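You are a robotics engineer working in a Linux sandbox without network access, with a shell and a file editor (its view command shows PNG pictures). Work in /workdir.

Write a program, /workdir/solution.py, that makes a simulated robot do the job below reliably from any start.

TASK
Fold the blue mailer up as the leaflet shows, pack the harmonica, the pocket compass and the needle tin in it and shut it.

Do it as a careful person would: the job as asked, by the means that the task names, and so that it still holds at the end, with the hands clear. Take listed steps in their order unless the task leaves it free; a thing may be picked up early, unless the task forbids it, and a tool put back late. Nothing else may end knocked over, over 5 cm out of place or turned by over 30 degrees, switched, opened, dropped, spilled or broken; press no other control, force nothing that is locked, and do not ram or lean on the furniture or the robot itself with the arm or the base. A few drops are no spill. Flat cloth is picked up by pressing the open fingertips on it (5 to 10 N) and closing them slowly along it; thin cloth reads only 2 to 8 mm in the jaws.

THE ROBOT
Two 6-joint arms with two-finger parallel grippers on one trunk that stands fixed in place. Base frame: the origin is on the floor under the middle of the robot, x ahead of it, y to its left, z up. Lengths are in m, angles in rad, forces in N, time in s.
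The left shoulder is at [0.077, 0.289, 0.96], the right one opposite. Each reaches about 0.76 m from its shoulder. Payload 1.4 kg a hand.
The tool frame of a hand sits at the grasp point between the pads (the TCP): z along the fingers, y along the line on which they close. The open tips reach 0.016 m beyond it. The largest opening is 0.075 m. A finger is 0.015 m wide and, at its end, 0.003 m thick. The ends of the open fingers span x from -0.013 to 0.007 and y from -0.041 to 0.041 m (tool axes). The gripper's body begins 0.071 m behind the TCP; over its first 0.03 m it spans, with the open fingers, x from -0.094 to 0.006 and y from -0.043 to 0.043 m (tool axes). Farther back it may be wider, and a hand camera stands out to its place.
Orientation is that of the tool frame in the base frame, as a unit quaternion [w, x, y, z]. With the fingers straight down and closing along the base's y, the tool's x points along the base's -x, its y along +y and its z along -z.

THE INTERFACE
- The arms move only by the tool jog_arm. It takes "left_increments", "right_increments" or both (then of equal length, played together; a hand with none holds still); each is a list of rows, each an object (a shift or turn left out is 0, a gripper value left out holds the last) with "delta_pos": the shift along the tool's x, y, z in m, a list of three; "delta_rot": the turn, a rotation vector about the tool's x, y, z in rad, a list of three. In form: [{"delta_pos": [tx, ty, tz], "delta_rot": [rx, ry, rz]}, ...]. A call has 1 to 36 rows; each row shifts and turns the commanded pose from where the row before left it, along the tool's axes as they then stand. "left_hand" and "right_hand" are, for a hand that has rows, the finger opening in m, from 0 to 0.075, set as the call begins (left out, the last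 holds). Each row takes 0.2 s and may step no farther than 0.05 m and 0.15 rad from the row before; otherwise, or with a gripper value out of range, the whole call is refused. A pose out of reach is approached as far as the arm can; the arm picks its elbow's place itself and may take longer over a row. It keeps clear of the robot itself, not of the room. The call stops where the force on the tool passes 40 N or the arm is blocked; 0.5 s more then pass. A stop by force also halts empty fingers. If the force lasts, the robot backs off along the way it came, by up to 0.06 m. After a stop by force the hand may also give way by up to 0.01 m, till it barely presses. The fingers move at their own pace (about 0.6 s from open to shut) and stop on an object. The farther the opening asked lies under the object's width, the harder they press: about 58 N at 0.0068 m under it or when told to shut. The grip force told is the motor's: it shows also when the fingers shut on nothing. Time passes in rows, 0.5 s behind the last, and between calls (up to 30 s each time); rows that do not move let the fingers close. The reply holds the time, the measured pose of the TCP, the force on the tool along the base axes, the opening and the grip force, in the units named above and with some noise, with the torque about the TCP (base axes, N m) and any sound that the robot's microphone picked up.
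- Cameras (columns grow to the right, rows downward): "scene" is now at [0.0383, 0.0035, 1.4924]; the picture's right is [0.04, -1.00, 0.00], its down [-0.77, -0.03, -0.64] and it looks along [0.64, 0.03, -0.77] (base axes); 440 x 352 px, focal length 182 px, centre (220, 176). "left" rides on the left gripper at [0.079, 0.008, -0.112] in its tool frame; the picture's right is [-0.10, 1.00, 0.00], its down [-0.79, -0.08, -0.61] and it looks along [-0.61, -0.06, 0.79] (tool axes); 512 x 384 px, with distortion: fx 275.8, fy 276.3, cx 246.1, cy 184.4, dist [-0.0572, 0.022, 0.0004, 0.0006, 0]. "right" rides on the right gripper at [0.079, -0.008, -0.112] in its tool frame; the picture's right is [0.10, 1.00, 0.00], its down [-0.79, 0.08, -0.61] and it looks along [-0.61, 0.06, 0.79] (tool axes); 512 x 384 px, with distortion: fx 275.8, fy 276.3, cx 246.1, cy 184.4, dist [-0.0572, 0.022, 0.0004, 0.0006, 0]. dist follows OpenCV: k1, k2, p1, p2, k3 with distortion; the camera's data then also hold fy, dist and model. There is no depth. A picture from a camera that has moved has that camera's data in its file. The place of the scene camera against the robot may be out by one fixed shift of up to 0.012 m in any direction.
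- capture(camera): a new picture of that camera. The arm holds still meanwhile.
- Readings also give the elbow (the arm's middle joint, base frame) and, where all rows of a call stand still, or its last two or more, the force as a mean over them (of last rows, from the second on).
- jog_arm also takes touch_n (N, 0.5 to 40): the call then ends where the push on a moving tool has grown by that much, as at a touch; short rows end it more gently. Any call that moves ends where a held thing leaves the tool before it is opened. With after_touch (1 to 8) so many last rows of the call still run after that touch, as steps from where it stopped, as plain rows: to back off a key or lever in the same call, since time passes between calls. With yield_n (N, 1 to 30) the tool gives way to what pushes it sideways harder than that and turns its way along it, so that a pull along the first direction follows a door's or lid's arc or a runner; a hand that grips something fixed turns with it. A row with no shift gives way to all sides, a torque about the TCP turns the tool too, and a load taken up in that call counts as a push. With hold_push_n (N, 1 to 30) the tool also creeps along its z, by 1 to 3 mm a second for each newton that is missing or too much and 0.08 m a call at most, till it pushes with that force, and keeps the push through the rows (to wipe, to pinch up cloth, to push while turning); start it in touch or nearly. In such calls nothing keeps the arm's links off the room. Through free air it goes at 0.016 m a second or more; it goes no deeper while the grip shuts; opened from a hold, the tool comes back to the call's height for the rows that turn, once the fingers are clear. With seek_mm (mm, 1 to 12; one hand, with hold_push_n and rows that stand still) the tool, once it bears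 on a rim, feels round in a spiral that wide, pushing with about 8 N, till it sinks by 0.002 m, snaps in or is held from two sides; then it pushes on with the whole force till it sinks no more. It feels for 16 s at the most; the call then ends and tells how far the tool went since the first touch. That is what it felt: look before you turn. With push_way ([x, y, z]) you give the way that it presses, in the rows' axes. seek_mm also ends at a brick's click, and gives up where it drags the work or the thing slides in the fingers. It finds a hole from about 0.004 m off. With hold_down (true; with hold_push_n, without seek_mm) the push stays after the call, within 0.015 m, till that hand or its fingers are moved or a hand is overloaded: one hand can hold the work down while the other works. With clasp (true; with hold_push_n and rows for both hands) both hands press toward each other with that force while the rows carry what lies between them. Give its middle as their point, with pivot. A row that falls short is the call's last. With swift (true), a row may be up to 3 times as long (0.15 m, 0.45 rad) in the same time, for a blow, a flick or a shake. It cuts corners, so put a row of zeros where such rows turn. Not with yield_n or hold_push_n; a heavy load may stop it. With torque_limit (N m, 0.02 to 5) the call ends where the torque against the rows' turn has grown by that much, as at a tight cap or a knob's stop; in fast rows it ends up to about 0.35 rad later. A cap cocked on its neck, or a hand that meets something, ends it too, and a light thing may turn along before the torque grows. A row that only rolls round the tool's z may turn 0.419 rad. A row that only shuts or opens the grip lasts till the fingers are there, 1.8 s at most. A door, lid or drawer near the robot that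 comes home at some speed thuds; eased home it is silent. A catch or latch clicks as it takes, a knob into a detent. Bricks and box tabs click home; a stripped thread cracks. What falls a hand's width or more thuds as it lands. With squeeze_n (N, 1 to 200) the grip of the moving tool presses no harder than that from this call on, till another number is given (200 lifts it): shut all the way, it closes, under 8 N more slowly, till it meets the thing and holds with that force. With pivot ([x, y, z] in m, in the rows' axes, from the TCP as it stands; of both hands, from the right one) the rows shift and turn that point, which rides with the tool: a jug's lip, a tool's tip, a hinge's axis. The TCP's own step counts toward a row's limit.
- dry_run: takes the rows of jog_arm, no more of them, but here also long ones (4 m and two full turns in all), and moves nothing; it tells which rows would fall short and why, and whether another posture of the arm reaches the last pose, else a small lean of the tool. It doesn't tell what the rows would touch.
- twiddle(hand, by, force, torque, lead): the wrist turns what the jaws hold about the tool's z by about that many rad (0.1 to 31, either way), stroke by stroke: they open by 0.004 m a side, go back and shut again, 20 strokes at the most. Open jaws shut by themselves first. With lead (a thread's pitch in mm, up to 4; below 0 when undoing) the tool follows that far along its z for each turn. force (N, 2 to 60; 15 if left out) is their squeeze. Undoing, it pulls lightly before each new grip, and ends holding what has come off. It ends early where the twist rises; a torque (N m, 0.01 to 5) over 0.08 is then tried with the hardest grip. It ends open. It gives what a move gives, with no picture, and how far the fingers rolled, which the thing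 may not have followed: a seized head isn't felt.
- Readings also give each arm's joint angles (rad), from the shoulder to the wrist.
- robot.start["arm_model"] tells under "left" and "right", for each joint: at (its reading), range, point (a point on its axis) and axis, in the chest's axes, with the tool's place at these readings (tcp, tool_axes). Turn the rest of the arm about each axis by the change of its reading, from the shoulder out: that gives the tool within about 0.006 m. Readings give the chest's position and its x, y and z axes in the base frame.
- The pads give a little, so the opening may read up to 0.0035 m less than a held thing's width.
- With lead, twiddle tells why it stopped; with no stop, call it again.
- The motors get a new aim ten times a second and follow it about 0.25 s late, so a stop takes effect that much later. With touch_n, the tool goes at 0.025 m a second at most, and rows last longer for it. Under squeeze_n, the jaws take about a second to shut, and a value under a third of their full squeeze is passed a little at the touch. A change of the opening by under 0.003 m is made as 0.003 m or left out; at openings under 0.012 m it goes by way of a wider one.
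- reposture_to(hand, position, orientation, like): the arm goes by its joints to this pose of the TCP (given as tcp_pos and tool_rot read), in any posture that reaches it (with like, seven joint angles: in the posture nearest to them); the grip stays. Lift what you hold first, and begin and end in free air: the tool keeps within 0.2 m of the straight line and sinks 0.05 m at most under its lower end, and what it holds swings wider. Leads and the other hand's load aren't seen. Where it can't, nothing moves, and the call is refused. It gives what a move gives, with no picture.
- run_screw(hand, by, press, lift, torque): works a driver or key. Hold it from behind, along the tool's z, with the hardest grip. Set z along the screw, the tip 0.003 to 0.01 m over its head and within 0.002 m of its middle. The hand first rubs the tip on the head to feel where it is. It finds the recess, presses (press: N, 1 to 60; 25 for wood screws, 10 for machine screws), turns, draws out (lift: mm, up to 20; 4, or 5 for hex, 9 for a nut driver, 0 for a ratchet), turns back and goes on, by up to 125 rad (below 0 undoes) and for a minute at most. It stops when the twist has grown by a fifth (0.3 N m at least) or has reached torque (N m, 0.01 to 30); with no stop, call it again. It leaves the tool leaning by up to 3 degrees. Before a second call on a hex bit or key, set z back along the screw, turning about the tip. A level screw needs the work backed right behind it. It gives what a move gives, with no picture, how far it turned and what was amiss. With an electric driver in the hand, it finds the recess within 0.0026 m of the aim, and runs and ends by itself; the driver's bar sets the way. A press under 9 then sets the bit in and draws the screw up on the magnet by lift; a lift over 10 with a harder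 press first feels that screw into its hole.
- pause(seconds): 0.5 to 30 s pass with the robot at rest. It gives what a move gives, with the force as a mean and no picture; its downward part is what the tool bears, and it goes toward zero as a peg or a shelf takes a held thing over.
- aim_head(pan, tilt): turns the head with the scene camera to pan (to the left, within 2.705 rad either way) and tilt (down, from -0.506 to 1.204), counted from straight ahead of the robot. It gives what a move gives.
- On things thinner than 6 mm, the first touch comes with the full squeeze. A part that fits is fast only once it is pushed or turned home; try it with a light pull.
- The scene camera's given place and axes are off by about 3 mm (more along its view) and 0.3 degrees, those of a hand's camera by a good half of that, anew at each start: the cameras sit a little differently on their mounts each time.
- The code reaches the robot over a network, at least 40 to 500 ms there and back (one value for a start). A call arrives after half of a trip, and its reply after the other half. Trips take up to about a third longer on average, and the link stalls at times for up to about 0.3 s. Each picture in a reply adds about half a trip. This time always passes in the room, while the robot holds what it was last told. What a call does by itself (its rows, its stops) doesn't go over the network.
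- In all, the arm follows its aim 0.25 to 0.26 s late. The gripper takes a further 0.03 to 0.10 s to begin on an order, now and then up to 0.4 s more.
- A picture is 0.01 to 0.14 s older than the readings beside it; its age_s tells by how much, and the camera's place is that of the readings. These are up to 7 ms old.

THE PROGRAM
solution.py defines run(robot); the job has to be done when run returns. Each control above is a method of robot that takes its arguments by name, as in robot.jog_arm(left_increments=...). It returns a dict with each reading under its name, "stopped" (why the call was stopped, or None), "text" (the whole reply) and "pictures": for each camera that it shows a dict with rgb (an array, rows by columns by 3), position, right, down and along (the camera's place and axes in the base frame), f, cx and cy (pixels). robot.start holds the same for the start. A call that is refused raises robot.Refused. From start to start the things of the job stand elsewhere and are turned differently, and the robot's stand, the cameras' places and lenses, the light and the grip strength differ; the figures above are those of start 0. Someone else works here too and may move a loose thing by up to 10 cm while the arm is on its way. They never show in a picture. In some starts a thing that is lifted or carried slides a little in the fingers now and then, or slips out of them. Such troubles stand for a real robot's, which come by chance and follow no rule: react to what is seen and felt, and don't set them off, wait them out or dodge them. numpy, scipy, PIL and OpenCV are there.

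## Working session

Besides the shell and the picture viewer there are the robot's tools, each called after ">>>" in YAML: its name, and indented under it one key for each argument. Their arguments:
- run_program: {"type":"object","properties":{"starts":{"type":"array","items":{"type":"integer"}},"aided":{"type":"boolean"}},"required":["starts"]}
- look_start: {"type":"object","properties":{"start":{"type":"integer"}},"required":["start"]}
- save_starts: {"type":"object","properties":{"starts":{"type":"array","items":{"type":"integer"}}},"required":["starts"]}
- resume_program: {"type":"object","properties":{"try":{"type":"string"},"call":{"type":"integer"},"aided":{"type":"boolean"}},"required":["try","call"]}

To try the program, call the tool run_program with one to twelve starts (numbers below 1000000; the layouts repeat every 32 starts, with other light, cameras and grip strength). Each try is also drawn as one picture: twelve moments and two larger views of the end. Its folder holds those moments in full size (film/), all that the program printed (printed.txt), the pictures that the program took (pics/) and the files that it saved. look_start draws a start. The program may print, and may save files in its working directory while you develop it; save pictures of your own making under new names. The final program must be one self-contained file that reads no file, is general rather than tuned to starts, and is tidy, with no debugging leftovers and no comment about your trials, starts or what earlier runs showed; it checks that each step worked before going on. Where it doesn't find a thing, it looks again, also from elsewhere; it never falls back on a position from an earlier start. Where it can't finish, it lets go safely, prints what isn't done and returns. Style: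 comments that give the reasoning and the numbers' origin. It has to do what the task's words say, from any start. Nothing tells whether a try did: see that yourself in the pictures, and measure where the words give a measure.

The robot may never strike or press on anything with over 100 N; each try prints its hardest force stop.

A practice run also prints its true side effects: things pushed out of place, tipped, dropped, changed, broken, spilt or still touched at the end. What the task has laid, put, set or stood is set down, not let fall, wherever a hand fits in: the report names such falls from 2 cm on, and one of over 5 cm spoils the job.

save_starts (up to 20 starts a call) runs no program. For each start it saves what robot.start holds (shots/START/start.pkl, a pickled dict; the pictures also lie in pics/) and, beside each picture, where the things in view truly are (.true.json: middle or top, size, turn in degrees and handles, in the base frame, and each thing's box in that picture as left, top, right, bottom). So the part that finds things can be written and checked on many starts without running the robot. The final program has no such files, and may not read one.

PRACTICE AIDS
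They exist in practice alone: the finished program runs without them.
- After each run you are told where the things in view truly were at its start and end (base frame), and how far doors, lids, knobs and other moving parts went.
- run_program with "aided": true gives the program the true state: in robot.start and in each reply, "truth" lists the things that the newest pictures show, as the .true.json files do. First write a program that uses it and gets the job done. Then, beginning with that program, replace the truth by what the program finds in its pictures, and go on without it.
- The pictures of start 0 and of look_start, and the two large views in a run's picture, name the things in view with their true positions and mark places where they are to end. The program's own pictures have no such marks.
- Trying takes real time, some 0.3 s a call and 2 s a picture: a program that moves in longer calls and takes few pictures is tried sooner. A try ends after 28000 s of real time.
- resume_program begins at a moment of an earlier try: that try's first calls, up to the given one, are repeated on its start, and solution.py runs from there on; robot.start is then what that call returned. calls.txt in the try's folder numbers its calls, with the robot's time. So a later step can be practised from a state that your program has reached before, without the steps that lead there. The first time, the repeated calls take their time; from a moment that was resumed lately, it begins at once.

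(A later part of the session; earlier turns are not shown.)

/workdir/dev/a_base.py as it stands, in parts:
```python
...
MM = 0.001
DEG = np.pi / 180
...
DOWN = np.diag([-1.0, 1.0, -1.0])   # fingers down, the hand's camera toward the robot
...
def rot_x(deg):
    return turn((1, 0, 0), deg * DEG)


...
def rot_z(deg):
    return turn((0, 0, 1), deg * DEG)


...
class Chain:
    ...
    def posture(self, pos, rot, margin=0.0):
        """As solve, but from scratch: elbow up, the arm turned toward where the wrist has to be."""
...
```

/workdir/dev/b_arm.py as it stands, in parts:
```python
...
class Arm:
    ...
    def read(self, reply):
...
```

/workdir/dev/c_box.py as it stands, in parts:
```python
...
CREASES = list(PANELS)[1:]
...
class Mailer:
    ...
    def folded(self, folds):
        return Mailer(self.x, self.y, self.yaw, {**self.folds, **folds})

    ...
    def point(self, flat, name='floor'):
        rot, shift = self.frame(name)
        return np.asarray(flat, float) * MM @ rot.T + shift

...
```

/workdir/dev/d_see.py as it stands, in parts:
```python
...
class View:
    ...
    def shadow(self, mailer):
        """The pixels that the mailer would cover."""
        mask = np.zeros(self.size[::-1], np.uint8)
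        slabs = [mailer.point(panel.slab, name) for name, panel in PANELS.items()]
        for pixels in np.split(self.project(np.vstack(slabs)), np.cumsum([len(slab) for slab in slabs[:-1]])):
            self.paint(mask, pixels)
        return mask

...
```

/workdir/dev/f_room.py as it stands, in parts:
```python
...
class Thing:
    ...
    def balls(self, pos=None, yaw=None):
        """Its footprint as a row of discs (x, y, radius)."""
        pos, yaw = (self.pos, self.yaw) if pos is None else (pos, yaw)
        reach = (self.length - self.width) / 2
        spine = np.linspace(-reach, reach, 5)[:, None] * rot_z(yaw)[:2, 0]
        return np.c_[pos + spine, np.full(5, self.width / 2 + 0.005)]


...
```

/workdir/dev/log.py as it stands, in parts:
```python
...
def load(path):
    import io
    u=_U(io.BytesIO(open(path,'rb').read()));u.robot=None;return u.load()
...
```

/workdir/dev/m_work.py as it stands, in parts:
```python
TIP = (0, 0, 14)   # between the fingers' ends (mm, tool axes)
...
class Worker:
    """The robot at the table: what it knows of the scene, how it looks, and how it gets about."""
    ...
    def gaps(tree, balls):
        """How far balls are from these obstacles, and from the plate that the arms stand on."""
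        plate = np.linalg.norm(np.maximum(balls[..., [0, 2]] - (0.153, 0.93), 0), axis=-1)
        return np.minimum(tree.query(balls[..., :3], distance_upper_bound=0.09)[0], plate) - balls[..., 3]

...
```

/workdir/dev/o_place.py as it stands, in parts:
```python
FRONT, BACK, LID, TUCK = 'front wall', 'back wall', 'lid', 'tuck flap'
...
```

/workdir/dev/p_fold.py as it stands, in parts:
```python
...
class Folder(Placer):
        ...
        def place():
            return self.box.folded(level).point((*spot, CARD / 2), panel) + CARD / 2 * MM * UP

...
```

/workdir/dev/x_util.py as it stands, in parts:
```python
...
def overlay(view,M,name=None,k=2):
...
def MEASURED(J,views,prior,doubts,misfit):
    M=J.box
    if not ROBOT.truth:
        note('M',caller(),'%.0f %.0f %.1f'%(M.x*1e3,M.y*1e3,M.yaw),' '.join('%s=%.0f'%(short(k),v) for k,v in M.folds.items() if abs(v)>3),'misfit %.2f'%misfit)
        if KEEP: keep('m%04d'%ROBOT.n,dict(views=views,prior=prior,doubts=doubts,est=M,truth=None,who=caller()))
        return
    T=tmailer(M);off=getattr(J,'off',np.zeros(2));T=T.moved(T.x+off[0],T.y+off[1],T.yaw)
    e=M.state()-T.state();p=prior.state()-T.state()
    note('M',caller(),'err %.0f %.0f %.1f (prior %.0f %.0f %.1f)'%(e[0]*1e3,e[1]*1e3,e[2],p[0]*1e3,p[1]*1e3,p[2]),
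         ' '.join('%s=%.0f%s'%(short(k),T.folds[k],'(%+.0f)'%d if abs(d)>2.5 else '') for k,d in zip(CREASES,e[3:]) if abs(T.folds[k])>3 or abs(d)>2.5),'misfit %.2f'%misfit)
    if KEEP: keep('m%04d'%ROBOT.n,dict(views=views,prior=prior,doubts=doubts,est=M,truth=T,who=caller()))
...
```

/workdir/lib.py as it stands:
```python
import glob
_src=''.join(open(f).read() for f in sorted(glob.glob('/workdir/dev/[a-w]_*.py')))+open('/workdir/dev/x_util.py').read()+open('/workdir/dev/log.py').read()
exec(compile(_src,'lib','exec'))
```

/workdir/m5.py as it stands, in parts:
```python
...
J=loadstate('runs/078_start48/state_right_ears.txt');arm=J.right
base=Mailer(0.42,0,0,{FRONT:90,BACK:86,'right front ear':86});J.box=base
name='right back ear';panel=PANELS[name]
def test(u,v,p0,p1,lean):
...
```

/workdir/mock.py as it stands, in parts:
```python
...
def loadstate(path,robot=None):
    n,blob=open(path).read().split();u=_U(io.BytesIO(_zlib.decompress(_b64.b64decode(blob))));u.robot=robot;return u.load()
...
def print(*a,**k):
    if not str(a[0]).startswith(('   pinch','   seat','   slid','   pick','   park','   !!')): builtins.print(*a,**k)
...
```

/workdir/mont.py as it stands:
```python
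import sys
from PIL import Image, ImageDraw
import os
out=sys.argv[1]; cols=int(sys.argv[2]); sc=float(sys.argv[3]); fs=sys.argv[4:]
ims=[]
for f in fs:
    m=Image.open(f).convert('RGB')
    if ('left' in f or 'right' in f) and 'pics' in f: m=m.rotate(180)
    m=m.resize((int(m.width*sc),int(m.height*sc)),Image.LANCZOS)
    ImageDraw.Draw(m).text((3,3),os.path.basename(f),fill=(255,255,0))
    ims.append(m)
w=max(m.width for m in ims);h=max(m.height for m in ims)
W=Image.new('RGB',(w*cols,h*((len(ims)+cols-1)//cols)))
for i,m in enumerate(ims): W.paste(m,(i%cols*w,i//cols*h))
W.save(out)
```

```bash
cd /workdir && cat dev/d_see.py dev/c_box.py
```

```text
class Camera:
    """A camera, and by what shift and turn (its own axes) it sits otherwise than it is told to."""

    def __init__(self, start, name, arm=None):
        self.name, self.arm = name, arm
        self.error = np.zeros(6)
        self.doubt = np.array([1.5 * MM] * 3 + [0.2 * DEG] * 3 if arm else [8 * MM] * 3 + [0.4 * DEG] * 3)
        if arm:
            pos, rot = View.told_pose(start['pictures'][name])
            self.mount = arm.read_rot.T @ (pos - arm.read_pos), arm.read_rot.T @ rot


def blueness_of(rgb):
    """About +0.3 on the card, -0.3 on the wood and 0 on what is grey, in light or shade."""
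    red, _, blue = np.moveaxis(rgb.astype(np.float32), 2, 0)
    return (blue - red) / (blue + red + 20)


def hand_hulls(opening):
    """The hand as its own camera sees it: the corners (m, tool axes) of each finger and of the body."""
    finger = np.array([(8, -1, 17), (8, 4, 17), (-6, -1, 17), (-6, 4, 17), (7, 18, -36), (6, 29, -54), (6, 29, -70),
                       (8, -1, -70), (-94, -1, -52), (-94, 27, -52), (-50, 12, -24)]) + (0, opening / MM / 2, 0)
    body = np.array([(x, y, z) for x in (4, -50) for y in (-48, 48) for z in (-66, -130)])
    return finger * MM, finger * (MM, -MM, MM), body * MM


class View:
    """A picture with its camera's pose, and the pixels that the robot itself covers in it."""

    def __init__(self, camera, picture, arms):
        self.camera = camera
        self.rgb = np.asarray(picture['rgb'])
        self.size = np.array(self.rgb.shape[1::-1])
        self.focal = np.array([picture['f'], picture.get('fy', picture['f'])])
        self.centre = np.array([picture['cx'], picture['cy']])
        self.dist = picture.get('dist', np.zeros(5))
        self.told = self.told_pose(picture)
        if camera.arm:
            rot = self.told[1] @ camera.mount[1].T
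            self.q = camera.arm.angles(self.told[0] - rot @ camera.mount[0], rot, camera.arm.q)
        self.slack = np.zeros(6)   # play in the joints, different in each picture
        self.marks = None
        self.place()
        self.hidden = np.zeros(self.size[::-1], np.uint8)
        for arm in arms:
            pos, rot = arm.pose()
            for hull in hand_hulls(arm.gap):
                if arm is camera.arm or ((hull @ rot.T + pos - self.pos) @ self.rot[:, 2]).min() > 0.02:
                    self.paint(self.hidden, self.project(hull @ rot.T + pos))
            for *centre, radius in [] if arm is camera.arm else arm.balls(arm.q):
                depth = (centre - self.pos) @ self.rot[:, 2]
                if depth > radius + 0.01:
                    pixel = np.clip(self.project(np.array(centre)), -3e3, 3e3).astype(int).tolist()
                    cv2.circle(self.hidden, pixel, int(self.focal[0] * (radius + 0.004) / depth), 1, -1)

    def blueness(self):
        return blueness_of(self.rgb) * (1 - self.hidden)

    def cardness(self):
        return np.clip((self.blueness - 0.03) / 0.1, -1, 1) * (1 - self.hidden)

    @staticmethod
    def told_pose(picture):
        axes = np.array([picture['right'], picture['down'], picture['along']]).T
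        return np.array(picture['position']), Rotation.from_matrix(axes).as_matrix()

    def place(self):
        pos, rot = self.told
        if self.camera.arm:
            pos, rot = self.camera.arm.pose(self.q, self.camera.mount[0])
            rot = rot @ self.camera.mount[1]
        error = self.camera.error + self.slack
        self.pos, self.rot = pos + rot @ error[:3], rot @ rot_of(error[3:])

    def project(self, points):
        """Pixels of points in the base frame; those behind the lens or far outside land far outside."""
        local = (points - self.pos) @ self.rot
        depth = np.maximum(local[..., 2], 0.005)
        x, y = local[..., 0] / depth, local[..., 1] / depth
        k1, k2, p1, p2, _ = self.dist
        r2 = np.minimum(x * x + y * y, 2.0)
        gain = 1 + k1 * r2 + k2 * r2 * r2
        xy = np.clip(x * y, -1, 1)
        bent = np.stack([x * gain + 2 * p1 * xy + p2 * (r2 + 2 * np.minimum(x * x, 2)),
                         y * gain + 2 * p2 * xy + p1 * (r2 + 2 * np.minimum(y * y, 2))], -1)
        return bent * self.focal + self.centre

    def from_above(self, image, middle, half, step, height, outside=0, steep=False):
        """The image laid onto a level plane: rows run along x and columns along y, around a middle."""
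        spans = (at + np.arange(-round(h / step), round(h / step) + 1) * step for at, h in zip(middle, np.broadcast_to(half, 2)))
        x, y = np.meshgrid(*spans, indexing='ij')
        pixels = self.project(np.stack([x, y, np.full_like(x, height)], -1)).astype(np.float32)
        if steep:   # seen flatter than 26 degrees, things are drawn out to twice their height and more
            pixels[np.hypot(x - self.pos[0], y - self.pos[1]) > 2 * (self.pos[2] - height)] = -9
        return cv2.remap(image, pixels[..., 0], pixels[..., 1], cv2.INTER_LINEAR, borderValue=outside)

    @staticmethod
    def paint(mask, pixels):
        cv2.fillConvexPoly(mask, cv2.convexHull(np.round(np.clip(pixels, -3e3, 3e3) * 8).astype(np.int32)), 1, shift=3)

    def shadow(self, mailer):
        """The pixels that the mailer would cover."""
        mask = np.zeros(self.size[::-1], np.uint8)
        slabs = [mailer.point(panel.slab, name) for name, panel in PANELS.items()]
        for pixels in np.split(self.project(np.vstack(slabs)), np.cumsum([len(slab) for slab in slabs[:-1]])):
            self.paint(mask, pixels)
        return mask

    def misfit(self, mailer):
        """Of the pixels that the mailer would cover, how many show wood, and how many there are."""
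        covered = (self.shadow(mailer) > 0) & (self.hidden == 0)
        return np.array([(self.blueness[covered] < -0.1).sum(), covered.sum()])


def rim_points():
    """Points every 4 mm along the edges of all panels: panel, place, way along the edge, way outward."""
    rows = []
    for index, panel in enumerate(PANELS.values()):
        for a, b in zip(panel.outline, np.roll(panel.outline, -1, axis=0)):
            length, along = np.linalg.norm(b - a), unit(b - a)
            outward = cross(along, UP)
            outward *= np.sign(outward @ (a - panel.outline.mean(0)))
            if length > 9:
                rows += [np.r_[index, a + s * along, along, outward] for s in np.linspace(3, length - 3, int(length / 4))]
    rows = np.array(rows)
    return rows[:, 0].astype(int), rows[:, 1:4], rows[:, 4:7], rows[:, 7:]


RIM_PANEL, RIM_PLACE, RIM_ALONG, RIM_OUTWARD = rim_points()
RIM_MOVED = np.array([[carries(crease, name) for crease in CREASES] for name in PANELS])[RIM_PANEL]


def rim_frames(mailer):
    rots, shifts = (np.array(part)[RIM_PANEL] for part in zip(*(mailer.frame(name) for name in PANELS)))
    return rots, shifts


def mark_edges(view, mailer, reach):
    """Find, within reach (px) of where the model puts it, each bit of the outline that stands out against wood."""
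    rots, shifts = rim_frames(mailer)
    place, along, outward = (np.einsum('nij,nj->ni', rots, part) for part in (RIM_PLACE * MM, RIM_ALONG, RIM_OUTWARD))
    sight, face = view.pos - place - shifts, rots[:, :, 2]
    # Of the card's two faces, the outline belongs to the far one where the cut edge is seen, else to the near one.
    upper = ((sight * face).sum(1) > 0) != ((sight * outward).sum(1) > 0)
    flat = RIM_PLACE + UP * np.where(upper, CARD - 0.2, 0.2)[:, None]
    points = np.einsum('nij,nj->ni', rots, flat * MM) + shifts
    pixels = view.project(points)
    normals = unit(view.project(points + along * MM) - pixels + 1e-9)[:, ::-1] * [1, -1]
    beyond = view.project(points + (outward + face * np.where(upper, 1, -1)[:, None]) * MM) - pixels
    normals *= np.sign((normals * beyond).sum(1))[:, None]

    def sample(image, offsets, order):
        at = pixels[:, None] + offsets[None, :, None] * normals[:, None]
        return map_coordinates(image, [at[..., 1], at[..., 0]], order=order, cval=0)

    free = (sample(view.shadow(mailer), np.array([2.0, 4.5]), 0) == 0).all(1) & ((points - view.pos) @ view.rot[:, 2] > 0.03)
    free &= (np.abs(pixels - view.size / 2) < view.size / 2 - 4).all(1)
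    offsets = np.arange(-reach - 3, reach + 3.1, 0.5)
    blue = sample(view.blueness, offsets, 1)
    drop = np.where((blue[:, :-12] > 0.1) & (blue[:, 12:] < -0.08), blue[:, 4:-8] - blue[:, 8:-4], 0)
    best = (drop * np.exp(-0.5 * (offsets[6:-6] / reach) ** 2)).argmax(1)
    weight = np.where(np.abs(np.arange(drop.shape[1]) - best[:, None]) <= 3, np.maximum(drop, 0), 0)
    found = pixels + normals * ((weight @ offsets[6:-6]) / (weight.sum(1) + 1e-9))[:, None]
    seen = np.nonzero(free & (drop.max(1) > 0.12))[0]
    view.marks = seen, flat[seen], found[seen], normals[seen]


def fit(mailer, views, doubts, prior, spread, slack=1.0, calibrate=False, rounds=3):
    """The mailer, moved and folded until its outline lies on the views' marks (robust Gauss-Newton).

    doubts: how far x, y, yaw and each crease may be from the prior. spread: the miss (px) at which a mark counts half.
    slack: a factor on the play allowed to each picture's pose. With calibrate, the joints' zeros and the cameras'
    mounts are fitted too."""
    cameras = list(dict.fromkeys(view.camera for view in views)) if calibrate else []
    for _ in range(rounds):
        away, sigma = [mailer.state() - prior.state()], [doubts]
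        for camera in cameras:
            away += [camera.error, camera.arm.error if camera.arm else np.zeros(12)]
            sigma += [camera.doubt, np.r_[[2 * DEG] * 6, 8 * MM, 8 * MM, 4 * MM, [0.6 * DEG] * 3]]
        away += [view.slack for view in views]
        sigma += [np.array([0.6 * MM] * 3 + [0.15 * DEG] * 3) * slack] * len(views)
        away, sigma = np.concatenate(away), np.concatenate(sigma) + 1e-9
        normal, pull = np.eye(len(away)), -away / sigma
        rots, shifts = rim_frames(mailer)
        axes = np.array([UP] + [mailer.way(PANELS[name].axis, name) for name in CREASES])
        pivots = np.array([mailer.point((0, 0, 0))] + [mailer.point(PANELS[name].hinge, name) for name in CREASES])
        for index, view in enumerate(views):
            seen, flat, found, normals = view.marks
            points = np.einsum('nij,nj->ni', rots[seen], flat * MM) + shifts[seen]
            pixels = view.project(points)
            miss = ((found - pixels) * normals).sum(1)
            slope = np.stack([((view.project(points + 1e-5 * e) - pixels) * normals).sum(1) / 1e-5 for e in np.eye(3)], 1)

            def turning(axes, pivots):
                return cross(points, slope) @ axes.T - slope @ cross(axes, pivots).T

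            jac = np.zeros((len(seen), len(away)))
            jac[:, :2] = slope[:, :2]
            jac[:, 2:len(doubts)] = turning(axes, pivots) * DEG
            jac[:, 3:len(doubts)] *= RIM_MOVED[seen]
            by_camera = -np.c_[slope @ view.rot, turning(view.rot.T, np.tile(view.pos, (3, 1)))]
            first = len(doubts) + 18 * len(cameras) + 6 * index
            jac[:, first:first + 6] = by_camera
            if calibrate:
                first, arm = len(doubts) + 18 * cameras.index(view.camera), view.camera.arm
                jac[:, first:first + 6] = by_camera
                if arm:
                    _, _, joints, joint_axes = arm.chain.links(view.q)
                    jac[:, first + 6:first + 18] = -np.c_[turning(joint_axes, joints), slope, turning(np.eye(3), joints[[0] * 3])]
            # Neighbouring marks share their errors, so each counts as if it were good to 1 px only.
            weight = 1 / (1 + (miss / spread) ** 2)
            jac *= sigma
            normal += jac.T @ (jac * weight[:, None])
            pull += jac.T @ (weight * miss)
            view.miss = miss
        step = np.linalg.solve(normal, pull) * sigma
        mailer = Mailer.of(mailer.state() + step[:len(doubts)])
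        rest = iter(step[len(doubts):].reshape(-1, 6))
        for camera in cameras:
            camera.error, error = camera.error + next(rest), np.r_[next(rest), next(rest)]
            if camera.arm:
                camera.arm.correct(camera.arm.error + error)
        for view in views:
            view.slack = view.slack + next(rest)
            view.place()
    return mailer


def scan(prior, views, doubts):
    """The rough match that fit needs to start from: try each doubtful number in turn, in ever finer steps, for the
    mailer that covers the most card and the least wood. A shift by one doubt has to gain 150 px."""
    def score(state):
        mailer = Mailer.of(state)
        gain = sum(cv2.sumElems(view.cardness * view.shadow(mailer))[0] * (1 if view.camera.arm else 4) for view in views)
        return gain - 150 * (((state - prior.state()) / doubts) ** 2).sum()

    state = prior.state()
    widths = doubts / np.r_[3 * MM, 3 * MM, 1.2, [3.0] * len(CREASES)]
    best = score(state)
    for step, count in ((0.5, 4), (0.33, 2), (0.17, 2), (0.08, 2)):
        for index in np.argsort(-widths):
            if widths[index] * step < 0.3:
                break
            around = state
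            for k in (*range(-count, 0), *range(1, count + 1)):
                trial = around + k * step * doubts * (np.arange(len(doubts)) == index)
                gain = score(trial)
                if gain > best:
                    best, state = gain, trial
    return Mailer.of(state)


def refine(mailer, views, doubts, prior, reaches=(8, 5, 3), slack=1.0):
    for reach in reaches:
        for view in views:
            mark_edges(view, mailer, reach if view.camera.arm else max(2, reach // 2))
        mailer = fit(mailer, views, doubts, prior, reach / 4, slack)
    return mailer


def doubts_of(shift=0.0, yaw=0.0, creases=None):
    return np.array([shift, shift, yaw] + [(creases or {}).get(name, 0.0) for name in CREASES]) + 1e-9


def search_flat(view, middle, half, yaws):
    """The flat blank's best match in a view laid onto the table, and the share of it that is seen blue there."""
    step, size = 5 * MM, 56
    blue = view.from_above(np.clip(view.blueness / 0.2, -1, 1), middle, half + size * step, step, TABLE + 2 * MM)
    best = None
    for yaw in yaws:
        shape = np.zeros((2 * size + 1,) * 2, np.uint8)
        for panel in PANELS.values():
            corners = (panel.outline * MM @ rot_z(yaw).T)[:, 1::-1] / step + size
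            cv2.fillPoly(shape, [np.round(corners * 8).astype(np.int32)], 1, shift=3)
        pattern = 2 * shape.astype(np.float32) - cv2.dilate(shape, np.ones((7, 7), np.uint8))
        _, score, _, (column, row) = cv2.minMaxLoc(cv2.matchTemplate(blue, pattern, cv2.TM_CCORR))
        if best is None or score > best[0]:
            share = (blue[row:row + len(shape), column:column + len(shape)][shape > 0] > 0.5).mean()
            centre = np.array(middle) + (np.array([row, column]) - (len(blue) - len(shape)) / 2) * step
            best = score, Mailer(*centre, yaw), share
    return best[1:]


def align(view, mailer):
    """Mark the flat blank's outline in a view whose camera may be centimetres and degrees from where it is read."""
    seen, _ = search_flat(view, (mailer.x, mailer.y), 0.08, mailer.yaw + np.arange(-12, 13, 2))
    spin = rot_z(mailer.yaw - seen.yaw)
    pos = mailer.point((0, 0, 0)) + spin @ (view.pos - seen.point((0, 0, 0)))
    view.slack = np.r_[view.rot.T @ (pos - view.pos), vec_of(view.rot.T @ spin @ view.rot)]
    view.place()
    refine(mailer, [view], doubts_of(), mailer, (14, 9, 5, 3), slack=30)
    view.slack = np.zeros(6)
    view.place()


def calibrate(prior, views):
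    mailer = prior
    for spread in (30, 8, 2):
        mailer = fit(mailer, views, doubts_of(0.02, 3), prior, spread, calibrate=True, rounds=2)
    for view in views:
        mark_edges(view, mailer, 3)
    return fit(mailer, views, doubts_of(0.02, 3), prior, 0.6, calibrate=True)


def tie_fingertips(views):
    """Shift the arm's tool to where its own camera sees the two open fingertips.

    The fingers are the only thing that is grey in all the views, so the views' median shows them alone."""
    view, camera, arm = views[0], views[0].camera, views[0].camera.arm
    grey = cv2.resize(np.median([np.abs(blueness_of(v.rgb)) for v in views], axis=0), None, fx=4, fy=4, interpolation=cv2.INTER_CUBIC)
    view.slack = np.zeros(6)
    view.place()
    pos, rot = arm.pose(view.q)
    corners = pos + np.array([(6, -39, 14), (6, 39, 14)]) * MM @ rot.T
    found = []
    for column, row in np.round(4 * view.project(corners)).astype(int):
        patch = grey[row - 48:row + 64, column - 48:column + 48]
        _, parts = cv2.connectedComponents((patch < np.percentile(patch, (3, 70)).mean()).astype(np.uint8))
        rows, columns = np.nonzero(parts == np.bincount(parts[-1], parts[-1] > 0).argmax())
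        apex = np.array([columns[rows < rows.min() + 8].mean() + column - 48, rows.min() + row - 48])
        found.append((apex - 1.5) / 4)
    slope = np.stack([(view.project(corners + MM * way) - view.project(corners)).ravel() for way in rot.T], 1)
    shift = np.linalg.lstsq(slope, (np.array(found) - view.project(corners)).ravel(), rcond=None)[0]
    if np.linalg.norm(shift) < 8:
        arm.chain.tcp = arm.chain.tcp + arm.chain.rot @ shift * MM
        camera.error[:3] -= camera.mount[1].T @ shift * MM


CARD = 3.0   # mm; the creases lie in the middle of this thickness


class Panel:
    """A piece of the blank as it lies flat (mm): its crease, the way from there outward, and its outline.

    The outline starts and ends on the crease. u runs from the front wall to the lid, v to the left, w up."""

    def __init__(self, name, parent, outward, outline):
        self.name, self.parent = name, parent
        self.outline = np.c_[np.array(outline, float), np.zeros(len(outline))]
        self.outward = np.array([*outward, 0.0])
        self.axis = cross(self.outward, UP)
        self.hinge = (self.outline[0] + self.outline[-1]) / 2 + UP * CARD / 2
        corners = self.outline[:, :2].astype(np.float32)
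        grid = np.mgrid[-120:280:6, -222:222:6].reshape(2, -1).T.astype(float)
        grid = grid[((grid > corners.min(0)) & (grid < corners.max(0))).all(1)]
        points = [p for p in grid if cv2.pointPolygonTest(corners, tuple(p), False) > 0]
        for a, b in zip(corners, np.roll(corners, 1, axis=0)):
            points += list(np.linspace(a, b, int(np.linalg.norm(b - a) / 5) + 2))
        self.cloud = np.c_[points, np.full(len(points), CARD / 2)]
        rim = np.linspace(self.outline, np.roll(self.outline, -1, axis=0), 3, endpoint=False).reshape(-1, 3)
        self.slab = np.vstack([rim, rim + UP * CARD])


def blank_panels():
    def both_halves(half, mirror):
        return half + [(u * mirror[0], v * mirror[1]) for u, v in half[::-1]]

    def across_v(half):
        return both_halves(half, (1, -1))

    def across_u(half, side):
        return both_halves([(u, v * side) for u, v in half], (-1, 1))

    panels = [
        Panel('floor', None, (1, 0), across_v([(-51.5, 88.3), (51.5, 88.3)])),
        Panel('front wall', 'floor', (-1, 0), across_v([(-51.5, 85), (-114.3, 85), (-114.3, 11), (-105, 5)])),
        Panel('back wall', 'floor', (1, 0), across_v([(51.5, 85), (114.4, 85)])),
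        Panel('lid', 'back wall', (1, 0), across_v([(114.4, 77), (214.1, 77)])),
        Panel('tuck flap', 'lid', (1, 0),
              across_v([(214.1, 72.4), (250.9, 72.4), (259.8, 69.9), (266.8, 63.9), (271.2, 54.5)]))]
    ear = [(54.5, 85), (54.5, 129), (57.5, 132.4), (96.7, 132.5), (111, 107.7), (112.5, 85)]
    wing = [(116.5, 77), (117, 85), (124.7, 98.6), (135.3, 111.5), (148.6, 123.2), (160.7, 131.3), (189, 130.8), (207.9, 77)]
    for hand, side in (('left', 1), ('right', -1)):
        out = (0, side)
        panels += [
            Panel(hand + ' front ear', 'front wall', out, [(-u, v * side) for u, v in ear]),
            Panel(hand + ' back ear', 'back wall', out, [(u, v * side) for u, v in ear]),
            Panel(hand + ' outer wall', 'floor', out, across_u([(52.7, 88.3), (52.7, 151.3)], side)),
            Panel(hand + ' wall top', hand + ' outer wall', out, across_u([(48.8, 151.3), (48.8, 158.1)], side)),
            Panel(hand + ' inner wall', hand + ' wall top', out, across_u([(48.8, 158.1), (45.7, 219.6)], side)),
            Panel(hand + ' lid wing', 'lid', out, [(u, v * side) for u, v in wing])]
    return {panel.name: panel for panel in panels}


PANELS = blank_panels()
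CREASES = list(PANELS)[1:]


def carries(crease, name):
    """Whether a panel moves when this crease folds."""
    return name is not None and (name == crease or carries(crease, PANELS[name].parent))


class Mailer:
    """Where the mailer's floor lies (m, degrees) and how far each crease is folded (degrees)."""

    def __init__(self, x, y, yaw, folds=None):
        self.x, self.y, self.yaw = x, y, yaw
        self.folds = {**dict.fromkeys(CREASES, 0.0), **(folds or {})}
        self.frames = {'floor': (rot_z(yaw), np.array([x, y, TABLE]))}

    @classmethod
    def of(cls, state):
        return cls(*state[:3], dict(zip(CREASES, state[3:])))

    def state(self):
        return np.array([self.x, self.y, self.yaw, *self.folds.values()])

    def folded(self, folds):
        return Mailer(self.x, self.y, self.yaw, {**self.folds, **folds})

    def moved(self, x, y, yaw):
        return Mailer(x, y, yaw, self.folds)

    def sweep(self, creases, *keys, step):
        """The mailer as these creases go from each set of angles to the next, at most a step apart."""
        keys = np.array(keys, float)
        angles = [np.linspace(a, b, int(np.ceil(np.abs(b - a).max() / step)) + 1)[1:] for a, b in zip(keys, keys[1:])]
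        return [self.folded(dict(zip(creases, row))) for row in np.vstack(angles)]

    def frame(self, name='floor'):
        """Turn and shift that take a panel from the flat drawing (in m) to the base frame."""
        if name not in self.frames:
            panel = PANELS[name]
            rot, shift = self.frame(panel.parent)
            fold = turn(panel.axis, self.folds[name] * DEG)
            self.frames[name] = rot @ fold, shift + rot @ (panel.hinge - fold @ panel.hinge) * MM
        return self.frames[name]

    def point(self, flat, name='floor'):
        rot, shift = self.frame(name)
        return np.asarray(flat, float) * MM @ rot.T + shift

    def way(self, flat, name='floor'):
        return np.asarray(flat, float) @ self.frame(name)[0].T

    def local(self, point, name='floor'):
        rot, shift = self.frame(name)
        return (point - shift) @ rot / MM

    def cloud(self):
        return np.vstack([self.point(panel.cloud, name) for name, panel in PANELS.items()])
```

```bash
cd /workdir && cat last.sh | head; head -30 mock.py; cat > ov.py <<'EOF'
import sys
exec(open('mock.py').read().split("if __name__")[0])
rows=[]
for f in sys.argv[1:]:
    d=load(f);ims=[]
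    for v in d['views']:
        v.marks=None
        im=overlay(v,d['truth'] or d['est'],k=1);ims.append(cv2.resize(im,(512,384)))
    while len(ims)<3: ims.append(ims[0]*0)
    rows.append(np.hstack(ims[:3]))
cv2.imwrite('v/a.png',np.vstack(rows))
EOF
python3 ov.py runs/083_start39/m0573.pk runs/083_start36/m0552.pk runs/083_start46/m0365.pk
```

```text
#!/bin/bash
# usage: last.sh [first] [last] [cols] [scale]
cd /workdir; d=$(ls -d runs/* | sort -V | tail -1); echo $d; python3 mont.py v/a.png ${3:-4} ${4:-0.9} $(ls $d/pics/*png | sed -n ${1:-4},${2:-40}p)
# kinematic dry run of the whole job from a saved state: python3 mock.py runs/X/state_name.txt ...
exec(open('/workdir/lib.py').read())
import io,time,sys,traceback,builtins
def loadstate(path,robot=None):
    n,blob=open(path).read().split();u=_U(io.BytesIO(_zlib.decompress(_b64.b64decode(blob))));u.robot=robot;return u.load()
class Mock:
    truth={};n=0;last={};rows=0;tree=None
    def pause(s,**k): pass
STAT={}
def worst(kind,v):
    k=(kind,caller(4,2));STAT[k]=min(STAT.get(k,9e9),v)
_row=Arm.row
def row(a):
    r=_row(a);J=ROBOT.job
    worst('limit '+a.hand[0],np.minimum(a.q_aim-a.chain.low,a.chain.high-a.q_aim).min()/DEG)
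    b=a.balls(a.q_told);worst('plate '+a.hand[0],Worker.gaps(NONE,b).min()*1e3)
    o=J.body.other(a);worst('hands told',room_between(b,o.balls(o.q_told))*1e3)
    b=a.balls();worst('hands',room_between(b,o.balls())*1e3)
    if ROBOT.tree is None: ROBOT.tree=cKDTree(J.table.cloud)
    worst('room '+a.hand[0],(ROBOT.tree.query(b[:,:3])[0]-b[:,3]).min()*1e3)
    worst('lag '+a.hand[0],-np.linalg.norm(a.pose(a.q_told)[0]-a.pose(a.q_aim)[0])*1e3)
    return r
Arm.row=row;NONE=cKDTree(np.zeros((1,3)))
LIM={'limit':2.7,'plate':4,'hands':20,'room':12,'lag':-155}
def report():
    for (kind,who),v in STAT.items():
        if v<LIM[kind.split()[0]]: print('     !',kind,'%.0f'%v,who)
    STAT.clear()
def send(body,rows,openings=None,**k):
    ROBOT.n+=1;ROBOT.rows+=len(next(iter(rows.values())))
```

View /workdir/v/a.png

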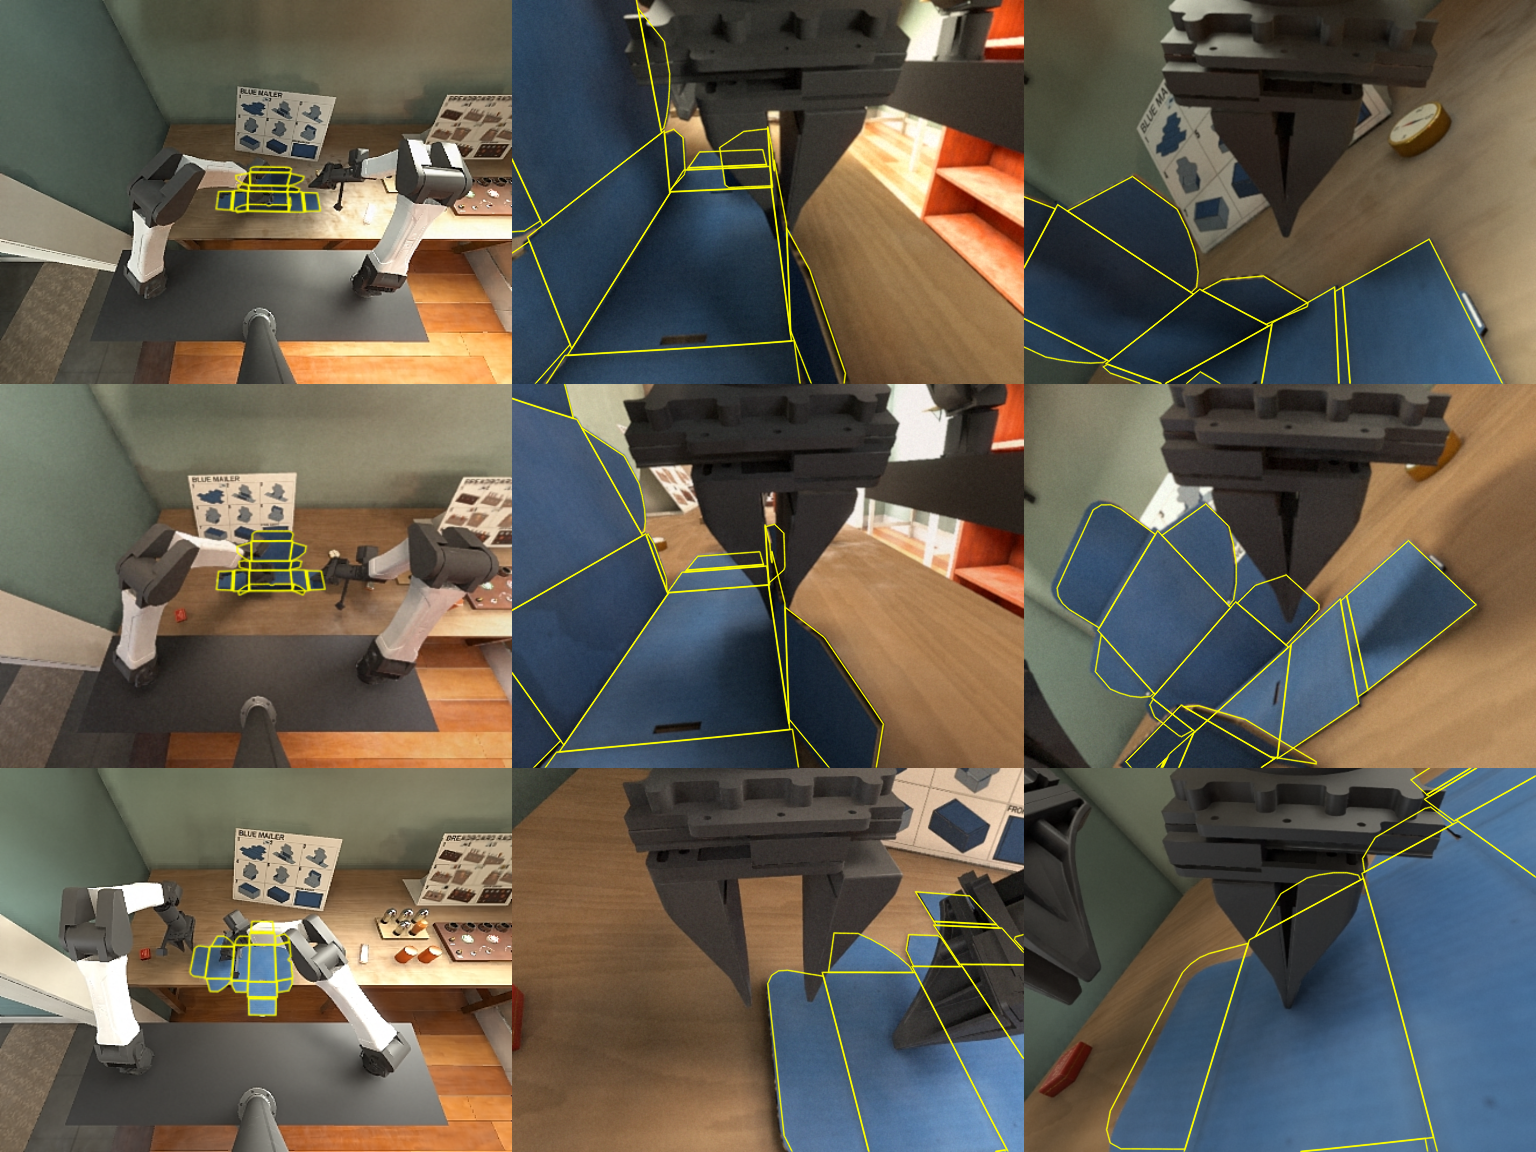

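```bash
cd /workdir && cat dev/o_place.py; sed -n 30,80p mock.py; cat > q1.py <<'EOF'
exec(open('mock.py').read().split("if __name__")[0])
import glob
for f in sorted(glob.glob('runs/083*/state_fold_front.txt')+glob.glob('runs/078*/state_fold_front.txt')):
    J=loadstate(f);b=J.box
    pos,rot=b.folded({FRONT:90}).point((-90,45,1.5),FRONT),rot_z(b.yaw)@rot_x(-30)@rot_z(-90)@DOWN
    q=J.left.posture(pos,rot,np.array(TIP)*MM);bl=J.left.balls(q,0.036)
    g=Worker.gaps(NONE,bl)
    print(f[5:17],'edge %.3f box %.3f %.3f %.0f'%(J.table.edge,b.x,b.y,b.yaw),'lengthwise',np.round(J.lengthwise,3).tolist(),'fw %.0f'%b.folds[FRONT],'plate gap %.0f'%(g.min()*1e3),g.argmin(),len(g),np.round(q/DEG))
EOF
python3 q1.py
```

```text
FRONT, BACK, LID, TUCK = 'front wall', 'back wall', 'lid', 'tuck flap'
PIVOT = np.array([40.0, 0, 0])   # the flat blank fits in a circle of 237 mm about this point


class Placer(Packer):
    """Makes room on the table and slides the flat blank to where both hands can work on it."""

    def take_stock(self):
        views = self.survey()
        tints = [tints_of(view, self.box) for view in views]
        self.table = table = Table(views, tints, self.box)
        self.find_things(self.things, views, tints)
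        for _ in range(2):
            lost = [thing for thing in self.things if thing.pos is None]
            if lost:
                self.search_table(lost)
        for thing in self.things:
            if thing.pos is None:
                raise Trouble('the %s is nowhere to be seen' % thing.name)
        table.take_out(self.things)
        self.choose_places()

    def choose_places(self):
        """The work is done near x = 0.42, where both arms reach best, and midway between the wall and the kit."""
        table = self.table
        strip = table.places[table.bare & (np.abs(table.places[..., 0] - 0.48) < 0.06)][:, 1]
        y = np.clip(np.percentile(strip, (2, 98)).mean() - 0.03, -0.06, 0.05)
        x = max(0.42, table.edge + 0.10)
        while table.room((x, min(y, 0) + 0.04)) < 0.252 and x > table.edge + 0.07:
            x -= 0.005
        self.crosswise = x, min(y, 0), 90.0                      # the lid to the left
        self.lengthwise = max(0.42, table.edge + 0.10), y, 0.0   # the lid away from the robot
        print('   edge %.3f' % table.edge, 'C %.3f %.3f' % (x, y), 'span', np.percentile(strip, (2, 98)) * 1e3)

    def stroke(self, box):
        """The next stroke toward the crosswise place, in five stages: of those that keep the blank 12 mm from the
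        leaflet, the one that leaves the least to do."""
        shift = (Mailer(*self.crosswise).point(PIVOT) - box.point(PIVOT))[:2]
        spin = wrap(self.crosswise[2] - box.yaw)
        if np.linalg.norm(shift) < 0.012 and abs(spin) < 4:
            return []
        shares = [(a / (np.linalg.norm(shift) // 0.14 + 1), b / (abs(spin) // 55 + 1)) for b in (1, 0.5, 0) for a in (1, 0.5)]
        for a, b in shares:
            stages = [Mailer(*(box.point(PIVOT)[:2] + s * a * shift - rot_z(yaw)[:2] @ PIVOT * MM), yaw)
                      for s in np.linspace(0, 1, 5) for yaw in [box.yaw + s * b * spin]]
            rooms = [self.table.room(stage.cloud()).min() for stage in stages]
            if min(rooms) >= min(0.012, rooms[0]):
                break
        return stages

    def clear_table(self):
        """Move the things that lie where the blank will pass, or where the hands will work close over the table."""
        clouds, stages = [], [self.box]
        while stages and len(clouds) < 40:
            clouds += [stage.cloud() for stage in stages]
            stages = self.stroke(stages[-1])
        places = self.table.places.reshape(-1, 2)
        work = np.zeros(len(places), bool)
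        for (x, y, _), right, left in ((self.crosswise, -0.3, 0.4), (self.lengthwise, -0.35, 0.35)):
            ahead, beside = (places - (x, y)).T
            work |= (np.hypot(ahead, beside) < 0.235) | ((ahead > -0.06) & (ahead < 0.10) & (beside > right) & (beside < left))
        keep_out = np.vstack([cloud[:, :2] for cloud in clouds] + [places[work]])
        distance = self.table.distance(keep_out)
        for _ in range(8):
            for thing in self.things:
                if thing.pos is None or distance[self.table.cell(thing.cloud())].min() < 0.01:
                    self.park(thing, keep_out)
                    break
            else:
                return

    def slide(self, stages):
        """A fingertip of each hand presses on the blank with 7 N, and both carry it through the stages."""
        body, tip, paths = self.body, (4, 0, 14), {}
        spots = np.array([(u, v, CARD) for u in range(-100, 251, 10) for v in range(-200, 201, 10)
                          if abs(v) <= (200 if abs(u) <= 30 else 110 if abs(u) <= 80 else 60)])
        tracks = np.array([stage.point(spots) for stage in stages])
        for arm in self.arms:
            cost = np.linalg.norm(tracks[..., :2] - (0.40, self.crosswise[1] + 0.02 + 0.17 * arm.side), axis=2).max(0)
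            cost += 5 * np.maximum(self.table.edge + 0.025 - tracks[..., 0].min(0), 0)
            paths[arm] = path = tracks[:, cost.argmin()]
            self.travel(arm, path[0] + 0.05 * UP, self.outreach(arm, path[0]), tip, 0)
        body.settle(*self.arms, within=3 * MM, rounds=1)
        self.measure(None, *self.arms)
        if np.linalg.norm(self.box.point(spots) - tracks[0], axis=1).max() > 0.012:
            return
        body.follow(*(Way(arm, tip).to(path[0] + 0.008 * UP, speed=0.012).to(path[0], speed=0.004).to(push=-7 * UP, rows=2)
                      for arm, path in paths.items()))
        ways = [Way(arm, tip) for arm in paths]
        rows = int(max(np.linalg.norm(path[1] - path[0]) for path in paths.values()) / 0.008) + 1
        for way, path in zip(ways, paths.values()):
            way.to(push=-7 * UP + 4 * unit(path[1] - path[0]), rows=2)   # 4 N is about what the blank drags with
            for before, point in zip(path, path[1:]):
                way.to(point, self.outreach(way.arm, point), push=-7 * UP + 4 * unit(point - before), rows=rows)
        body.follow(*ways)
        body.follow(*(Way(arm, tip).by(-arm.lag()[:3] * (1, 1, 0), push=-7 * UP, rows=2).to(push=np.zeros(3), rows=2)
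                      .by(0.06 * UP, speed=0.012) for arm in self.arms))
        self.box = stages[-1]
        self.measure(None, *self.arms, shift=0.02)

    def place_blank(self):
        for _ in range(12):
            stages = self.stroke(self.box)
            if not stages:
                self.box = self.box.moved(self.box.x, self.box.y, wrap(self.box.yaw))
                return
            self.slide(stages)
        raise Trouble('the blank does not slide into place')
    ROBOT.n+=1;ROBOT.rows+=len(next(iter(rows.values())))
    for a,o in (openings or {}).items(): a.opening=a.gap=float(o)
    for a in rows: a.q=a.q_aim.copy()
    if k.get("squeeze_n",200)<15: body.heard='click'
Body.send=send
Body.settle=lambda s,*a,**k:None
Job.measure=lambda s,*a,**k:None
Job.spot=lambda s,*a:True
Job.offset=lambda s,*a:0.0
Job.in_box=lambda s,*a:True
Job.holds=lambda s,*a:True
_close=Folder.close_on
def close_on(s,arm,name):
    try: _close(s,arm,name)
    except Trouble:
        pos, rot = arm.pose(arm.q_aim, np.array(TIP) * MM)
        s.held = name, s.box.local(pos, name), s.box.frame(name)[0].T @ rot
Job.close_on=close_on
def print(*a,**k):
    if not str(a[0]).startswith(('   pinch','   seat','   slid','   pick','   park','   !!')): builtins.print(*a,**k)
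def dry(J,first=None,last=None):
    global ROBOT;ROBOT=J.robot=J.body.robot=Mock();ROBOT.job=J
    for name,(_,_,f,*a) in list(zip(NAMES,J.steps()))[J.done:]:
        t=time.time();n=ROBOT.n
        try: f(*a)
        except Trouble as e:
            report();print('TROUBLE',name,e,'<'.join('%s:%d'%(f.name,f.lineno) for f in traceback.extract_tb(e.__traceback__)[:0:-1]));return False
        report()
        if VERB: print('==',name,ROBOT.n-n,'calls %.1fs'%(time.time()-t))
        if name==last: break
    return True
VERB=False
if __name__=='__main__':
    for p in sys.argv[1:]:
        print('####',p);J=loadstate(p);J.choose_places() if J.done==1 else 0;dry(J)
078_start34/ edge 0.240 box 0.412 0.005 88 lengthwise [0.42, 0.033, 0.0] fw 89 plate gap 43 44 49 [ 53.  40.  95.  26. 112.  48.]
078_start37/ edge 0.235 box 0.421 -0.056 89 lengthwise [0.42, -0.06, 0.0] fw 89 plate gap 53 44 49 [ 58.  51.  75.  34. 112.  50.]
078_start41/ edge 0.235 box 0.392 0.004 89 lengthwise [0.42, 0.05, 0.0] fw 90 plate gap 23 44 49 [ 57.  39.  98.  24. 114.  51.]
078_start44/ edge 0.335 box 0.430 -0.030 88 lengthwise [0.435, -0.032, 0.0] fw 92 plate gap 61 44 49 [ 55.  49.  79.  33. 115.  50.]
078_start45/ edge 0.290 box 0.421 0.012 91 lengthwise [0.42, 0.05, 0.0] fw 93 plate gap 54 44 49 [ 54.  39.  96.  24. 114.  48.]
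078_start47/ edge 0.240 box 0.431 -0.028 94 lengthwise [0.42, -0.03, 0.0] fw 95 plate gap 67 44 49 [ 54.  51.  75.  39. 116.  54.]
078_start48/ edge 0.245 box 0.433 -0.000 94 lengthwise [0.42, 0.025, 0.0] fw 91 plate gap 69 44 49 [ 52.  47.  84.  34. 114.  50.]
078_start52/ edge 0.290 box 0.416 -0.029 89 lengthwise [0.42, -0.03, 0.0] fw 90 plate gap 48 44 49 [ 58.  44.  86.  28. 115.  52.]
078_start54/ edge 0.330 box 0.431 -0.029 94 lengthwise [0.43, -0.032, 0.0] fw 86 plate gap 67 44 49 [ 55.  51.  73.  37. 116.  51.]
078_start56/ edge 0.290 box 0.421 -0.020 94 lengthwise [0.42, -0.025, 0.0] fw 88 plate gap 56 44 49 [ 56.  47.  82.  33. 116.  58.]
078_start57/ edge 0.335 box 0.430 -0.056 88 lengthwise [0.435, -0.06, 0.0] fw 87 plate gap 61 44 49 [ 57.  52.  73.  35. 113.  51.]
078_start60/ edge 0.290 box 0.429 -0.057 94 lengthwise [0.42, -0.06, 0.0] fw 89 plate gap 64 44 49 [ 57.  56.  65.  43. 116.  57.]
083_start36/ edge 0.185 box 0.363 -0.058 87 lengthwise [0.42, -0.06, 0.0] fw 95 plate gap -6 44 49 [ 63.  47.  82.  35. 118.  55.]
083_start39/ edge 0.235 box 0.417 -0.059 88 lengthwise [0.42, -0.06, 0.0] fw 89 plate gap 49 44 49 [ 58.  50.  76.  34. 113.  53.]
083_start40/ edge 0.235 box 0.407 0.002 88 lengthwise [0.42, 0.025, 0.0] fw 91 plate gap 38 44 49 [ 54.  40.  95.  25. 112.  47.]
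083_start42/ edge 0.240 box 0.415 0.005 89 lengthwise [0.42, 0.013, 0.0] fw 89 plate gap 47 44 49 [ 54.  41.  94.  26. 113.  44.]
083_start43/ edge 0.240 box 0.417 -0.060 89 lengthwise [0.42, -0.06, 0.0] fw 91 plate gap 49 44 49 [ 60.  49.  76.  33. 114.  52.]
083_start49/ edge 0.285 box 0.412 -0.029 89 lengthwise [0.42, -0.032, 0.0] fw 91 plate gap 43 44 49 [ 56.  46.  84.  31. 112.  49.]
083_start50/ edge 0.340 box 0.436 -0.031 88 lengthwise [0.44, -0.03, 0.0] fw 89 plate gap 67 44 49 [ 55.  49.  79.  32. 114.  48.]
083_start51/ edge 0.240 box 0.414 -0.016 88 lengthwise [0.42, -0.017, 0.0] fw 91 plate gap 45 44 49 [ 55.  43.  89.  28. 113.  52.]
083_start53/ edge 0.245 box 0.411 -0.063 87 lengthwise [0.42, -0.06, 0.0] fw 91 plate gap 41 44 49 [ 59.  52.  74.  38. 115.  50.]
083_start55/ edge 0.290 box 0.425 -0.055 87 lengthwise [0.42, -0.06, 0.0] fw 91 plate gap 55 44 49 [ 56.  50.  76.  35. 111.  55.]
083_start58/ edge 0.190 box 0.377 -0.053 88 lengthwise [0.42, -0.058, 0.0] fw 96 plate gap 8 44 49 [ 62.  47.  82.  34. 117.  58.]
```

```bash
cd /workdir && cat > q2.py <<'EOF'
import sys
exec(open('mock.py').read().split("if __name__")[0])
for f,name in (('runs/083_start39/m0573.pk','right back ear'),('runs/083_start51/m0547.pk','right back ear'),('runs/083_start36/m0552.pk','right front ear'),('runs/083_start36/m0519.pk','right front ear'),('runs/083_start42/m0529.pk','right front ear'),('runs/083_start42/m0529.pk','right back ear')):
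    d=load(f);T=d['truth'];print(f,name,'true %.0f'%T.folds[name],'prior %.0f'%d['prior'].folds[name],'est %.0f'%d['est'].folds[name],'doubt',d['doubts'][3+CREASES.index(name)])
    for base in (T,d['prior']):
      for v in d['views']:
        v.slack=np.zeros(6);v.place()
        s=np.array([cv2.sumElems(v.cardness*v.shadow(base.folded({name:a})))[0]*(1 if v.camera.arm else 4) for a in range(-45,136,15)])
        print('  ',v.camera.name.ljust(6),(s-s[9]).round().astype(int))
EOF
python3 q2.py
```

```text
runs/083_start39/m0573.pk right back ear true 6 prior 84 est 131 doubt 45.000000001
   scene  [-10 -19 -23  -2  33  53  36  20   8   0 -16 -20 -20]
   left   [-294 -291 -234  214   28  -60  -52  -46  -17    0   28   83  197]
   right  [-409 -204  318 1295 1882  553   24   12   12    0    0    0    0]
   scene  [  38   14  -54  -91 -103  -83  -52  -18   -8    0   -4   -8  -15]
   left   [-1051 -1052  -765  -256    68   194    37   -49   -51     0   118   130  -219]
   right  [-3132 -3312 -3375 -3146 -2319 -1157    -9    -8    -6     0     2     2     2]
runs/083_start51/m0547.pk right back ear true 21 prior 84 est 112 doubt 45.000000001
   scene  [-37 -72 -93 -81 -45  -1  31  25   9   0  -4  -4  -4]
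   left   [-704 -701 -616 -162  106  -13  -63  -46  -31    0   71  175   95]
   right  [-1459 -1444 -1131  -442   746   965    37    29     7     0     0     0     0]
   scene  [ -94 -166 -209 -205 -181 -145  -94  -60  -32    0   -2    2    2]
   left   [-924 -914 -626 -180   76  148    1  -47  -44    0  135  222  -72]
   right  [-3473 -3670 -3753 -3570 -2761 -1535  -171    -5    -4     0    13    13    13]
runs/083_start36/m0552.pk right front ear true -27 prior 84 est 84 doubt 45.000000001
   scene  [-145  -97  -33    0    0    0    0    0    0    0    0    0    0]
   left   [0 0 0 0 0 0 0 0 0 0 0 0 0]
   right  [ -43   17 -233    0    0    0    0    0    0    0    0    0    0]
   scene  [-120  -72  -24    0    0    0    0    0    0    0    0    0    0]
   left   [0 0 0 0 0 0 0 0 0 0 0 0 0]
   right  [ -26   28 -176    0    0    0    0    0    0    0    0    0    0]
runs/083_start36/m0519.pk right front ear true -27 prior 8 est 6 doubt 3.000000001
   scene  [-128  -88  -28    0    0    0    0    0    0    0    0    0    0]
   left   [0 0 0 0 0 0 0 0 0 0 0 0 0]
   right  [-205   32  -63    0    0    0    0    0    0    0    0    0    0]
   scene  [-127  -79  -31    0    0    0    0    0    0    0    0    0    0]
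   left   [0 0 0 0 0 0 0 0 0 0 0 0 0]
   right  [-207  -20  -61    0    0    0    0    0    0    0    0    0    0]
runs/083_start42/m0529.pk right front ear true 69 prior 84 est 84 doubt 6.000000001
   scene  [-152 -116  -48    0    0    0    0    0    0    0    0    0    0]
   left   [0 0 0 0 0 0 0 0 0 0 0 0 0]
   right  [0 0 0 0 0 0 0 0 0 0 0 0 0]
   scene  [-156 -100  -52    0    0    0    0    0    0    0    0    0    0]
   left   [0 0 0 0 0 0 0 0 0 0 0 0 0]
   right  [0 0 0 0 0 0 0 0 0 0 0 0 0]
runs/083_start42/m0529.pk right back ear true 73 prior 84 est 83 doubt 45.000000001
   scene  [-177 -261 -313 -309 -273 -209 -141  -85  -45    0  -12  -12  -16]
   left   [-1588 -1587 -1320  -823  -451  -209  -117   -76   -57     0   -40  -278  -667]
   right  [-3047 -3210 -3286 -3141 -2583 -1530  -315    24    23     0   -10   -10   -10]
   scene  [-160 -252 -284 -260 -208 -160 -103  -66  -32    0   24   24   28]
   left   [-1030 -1029  -815  -348   -59    66     0   -49   -46     0   125   155  -145]
   right  [-3228 -3351 -3303 -2858 -2306 -1276  -179    18    17     0    -2    -2    -2]
```

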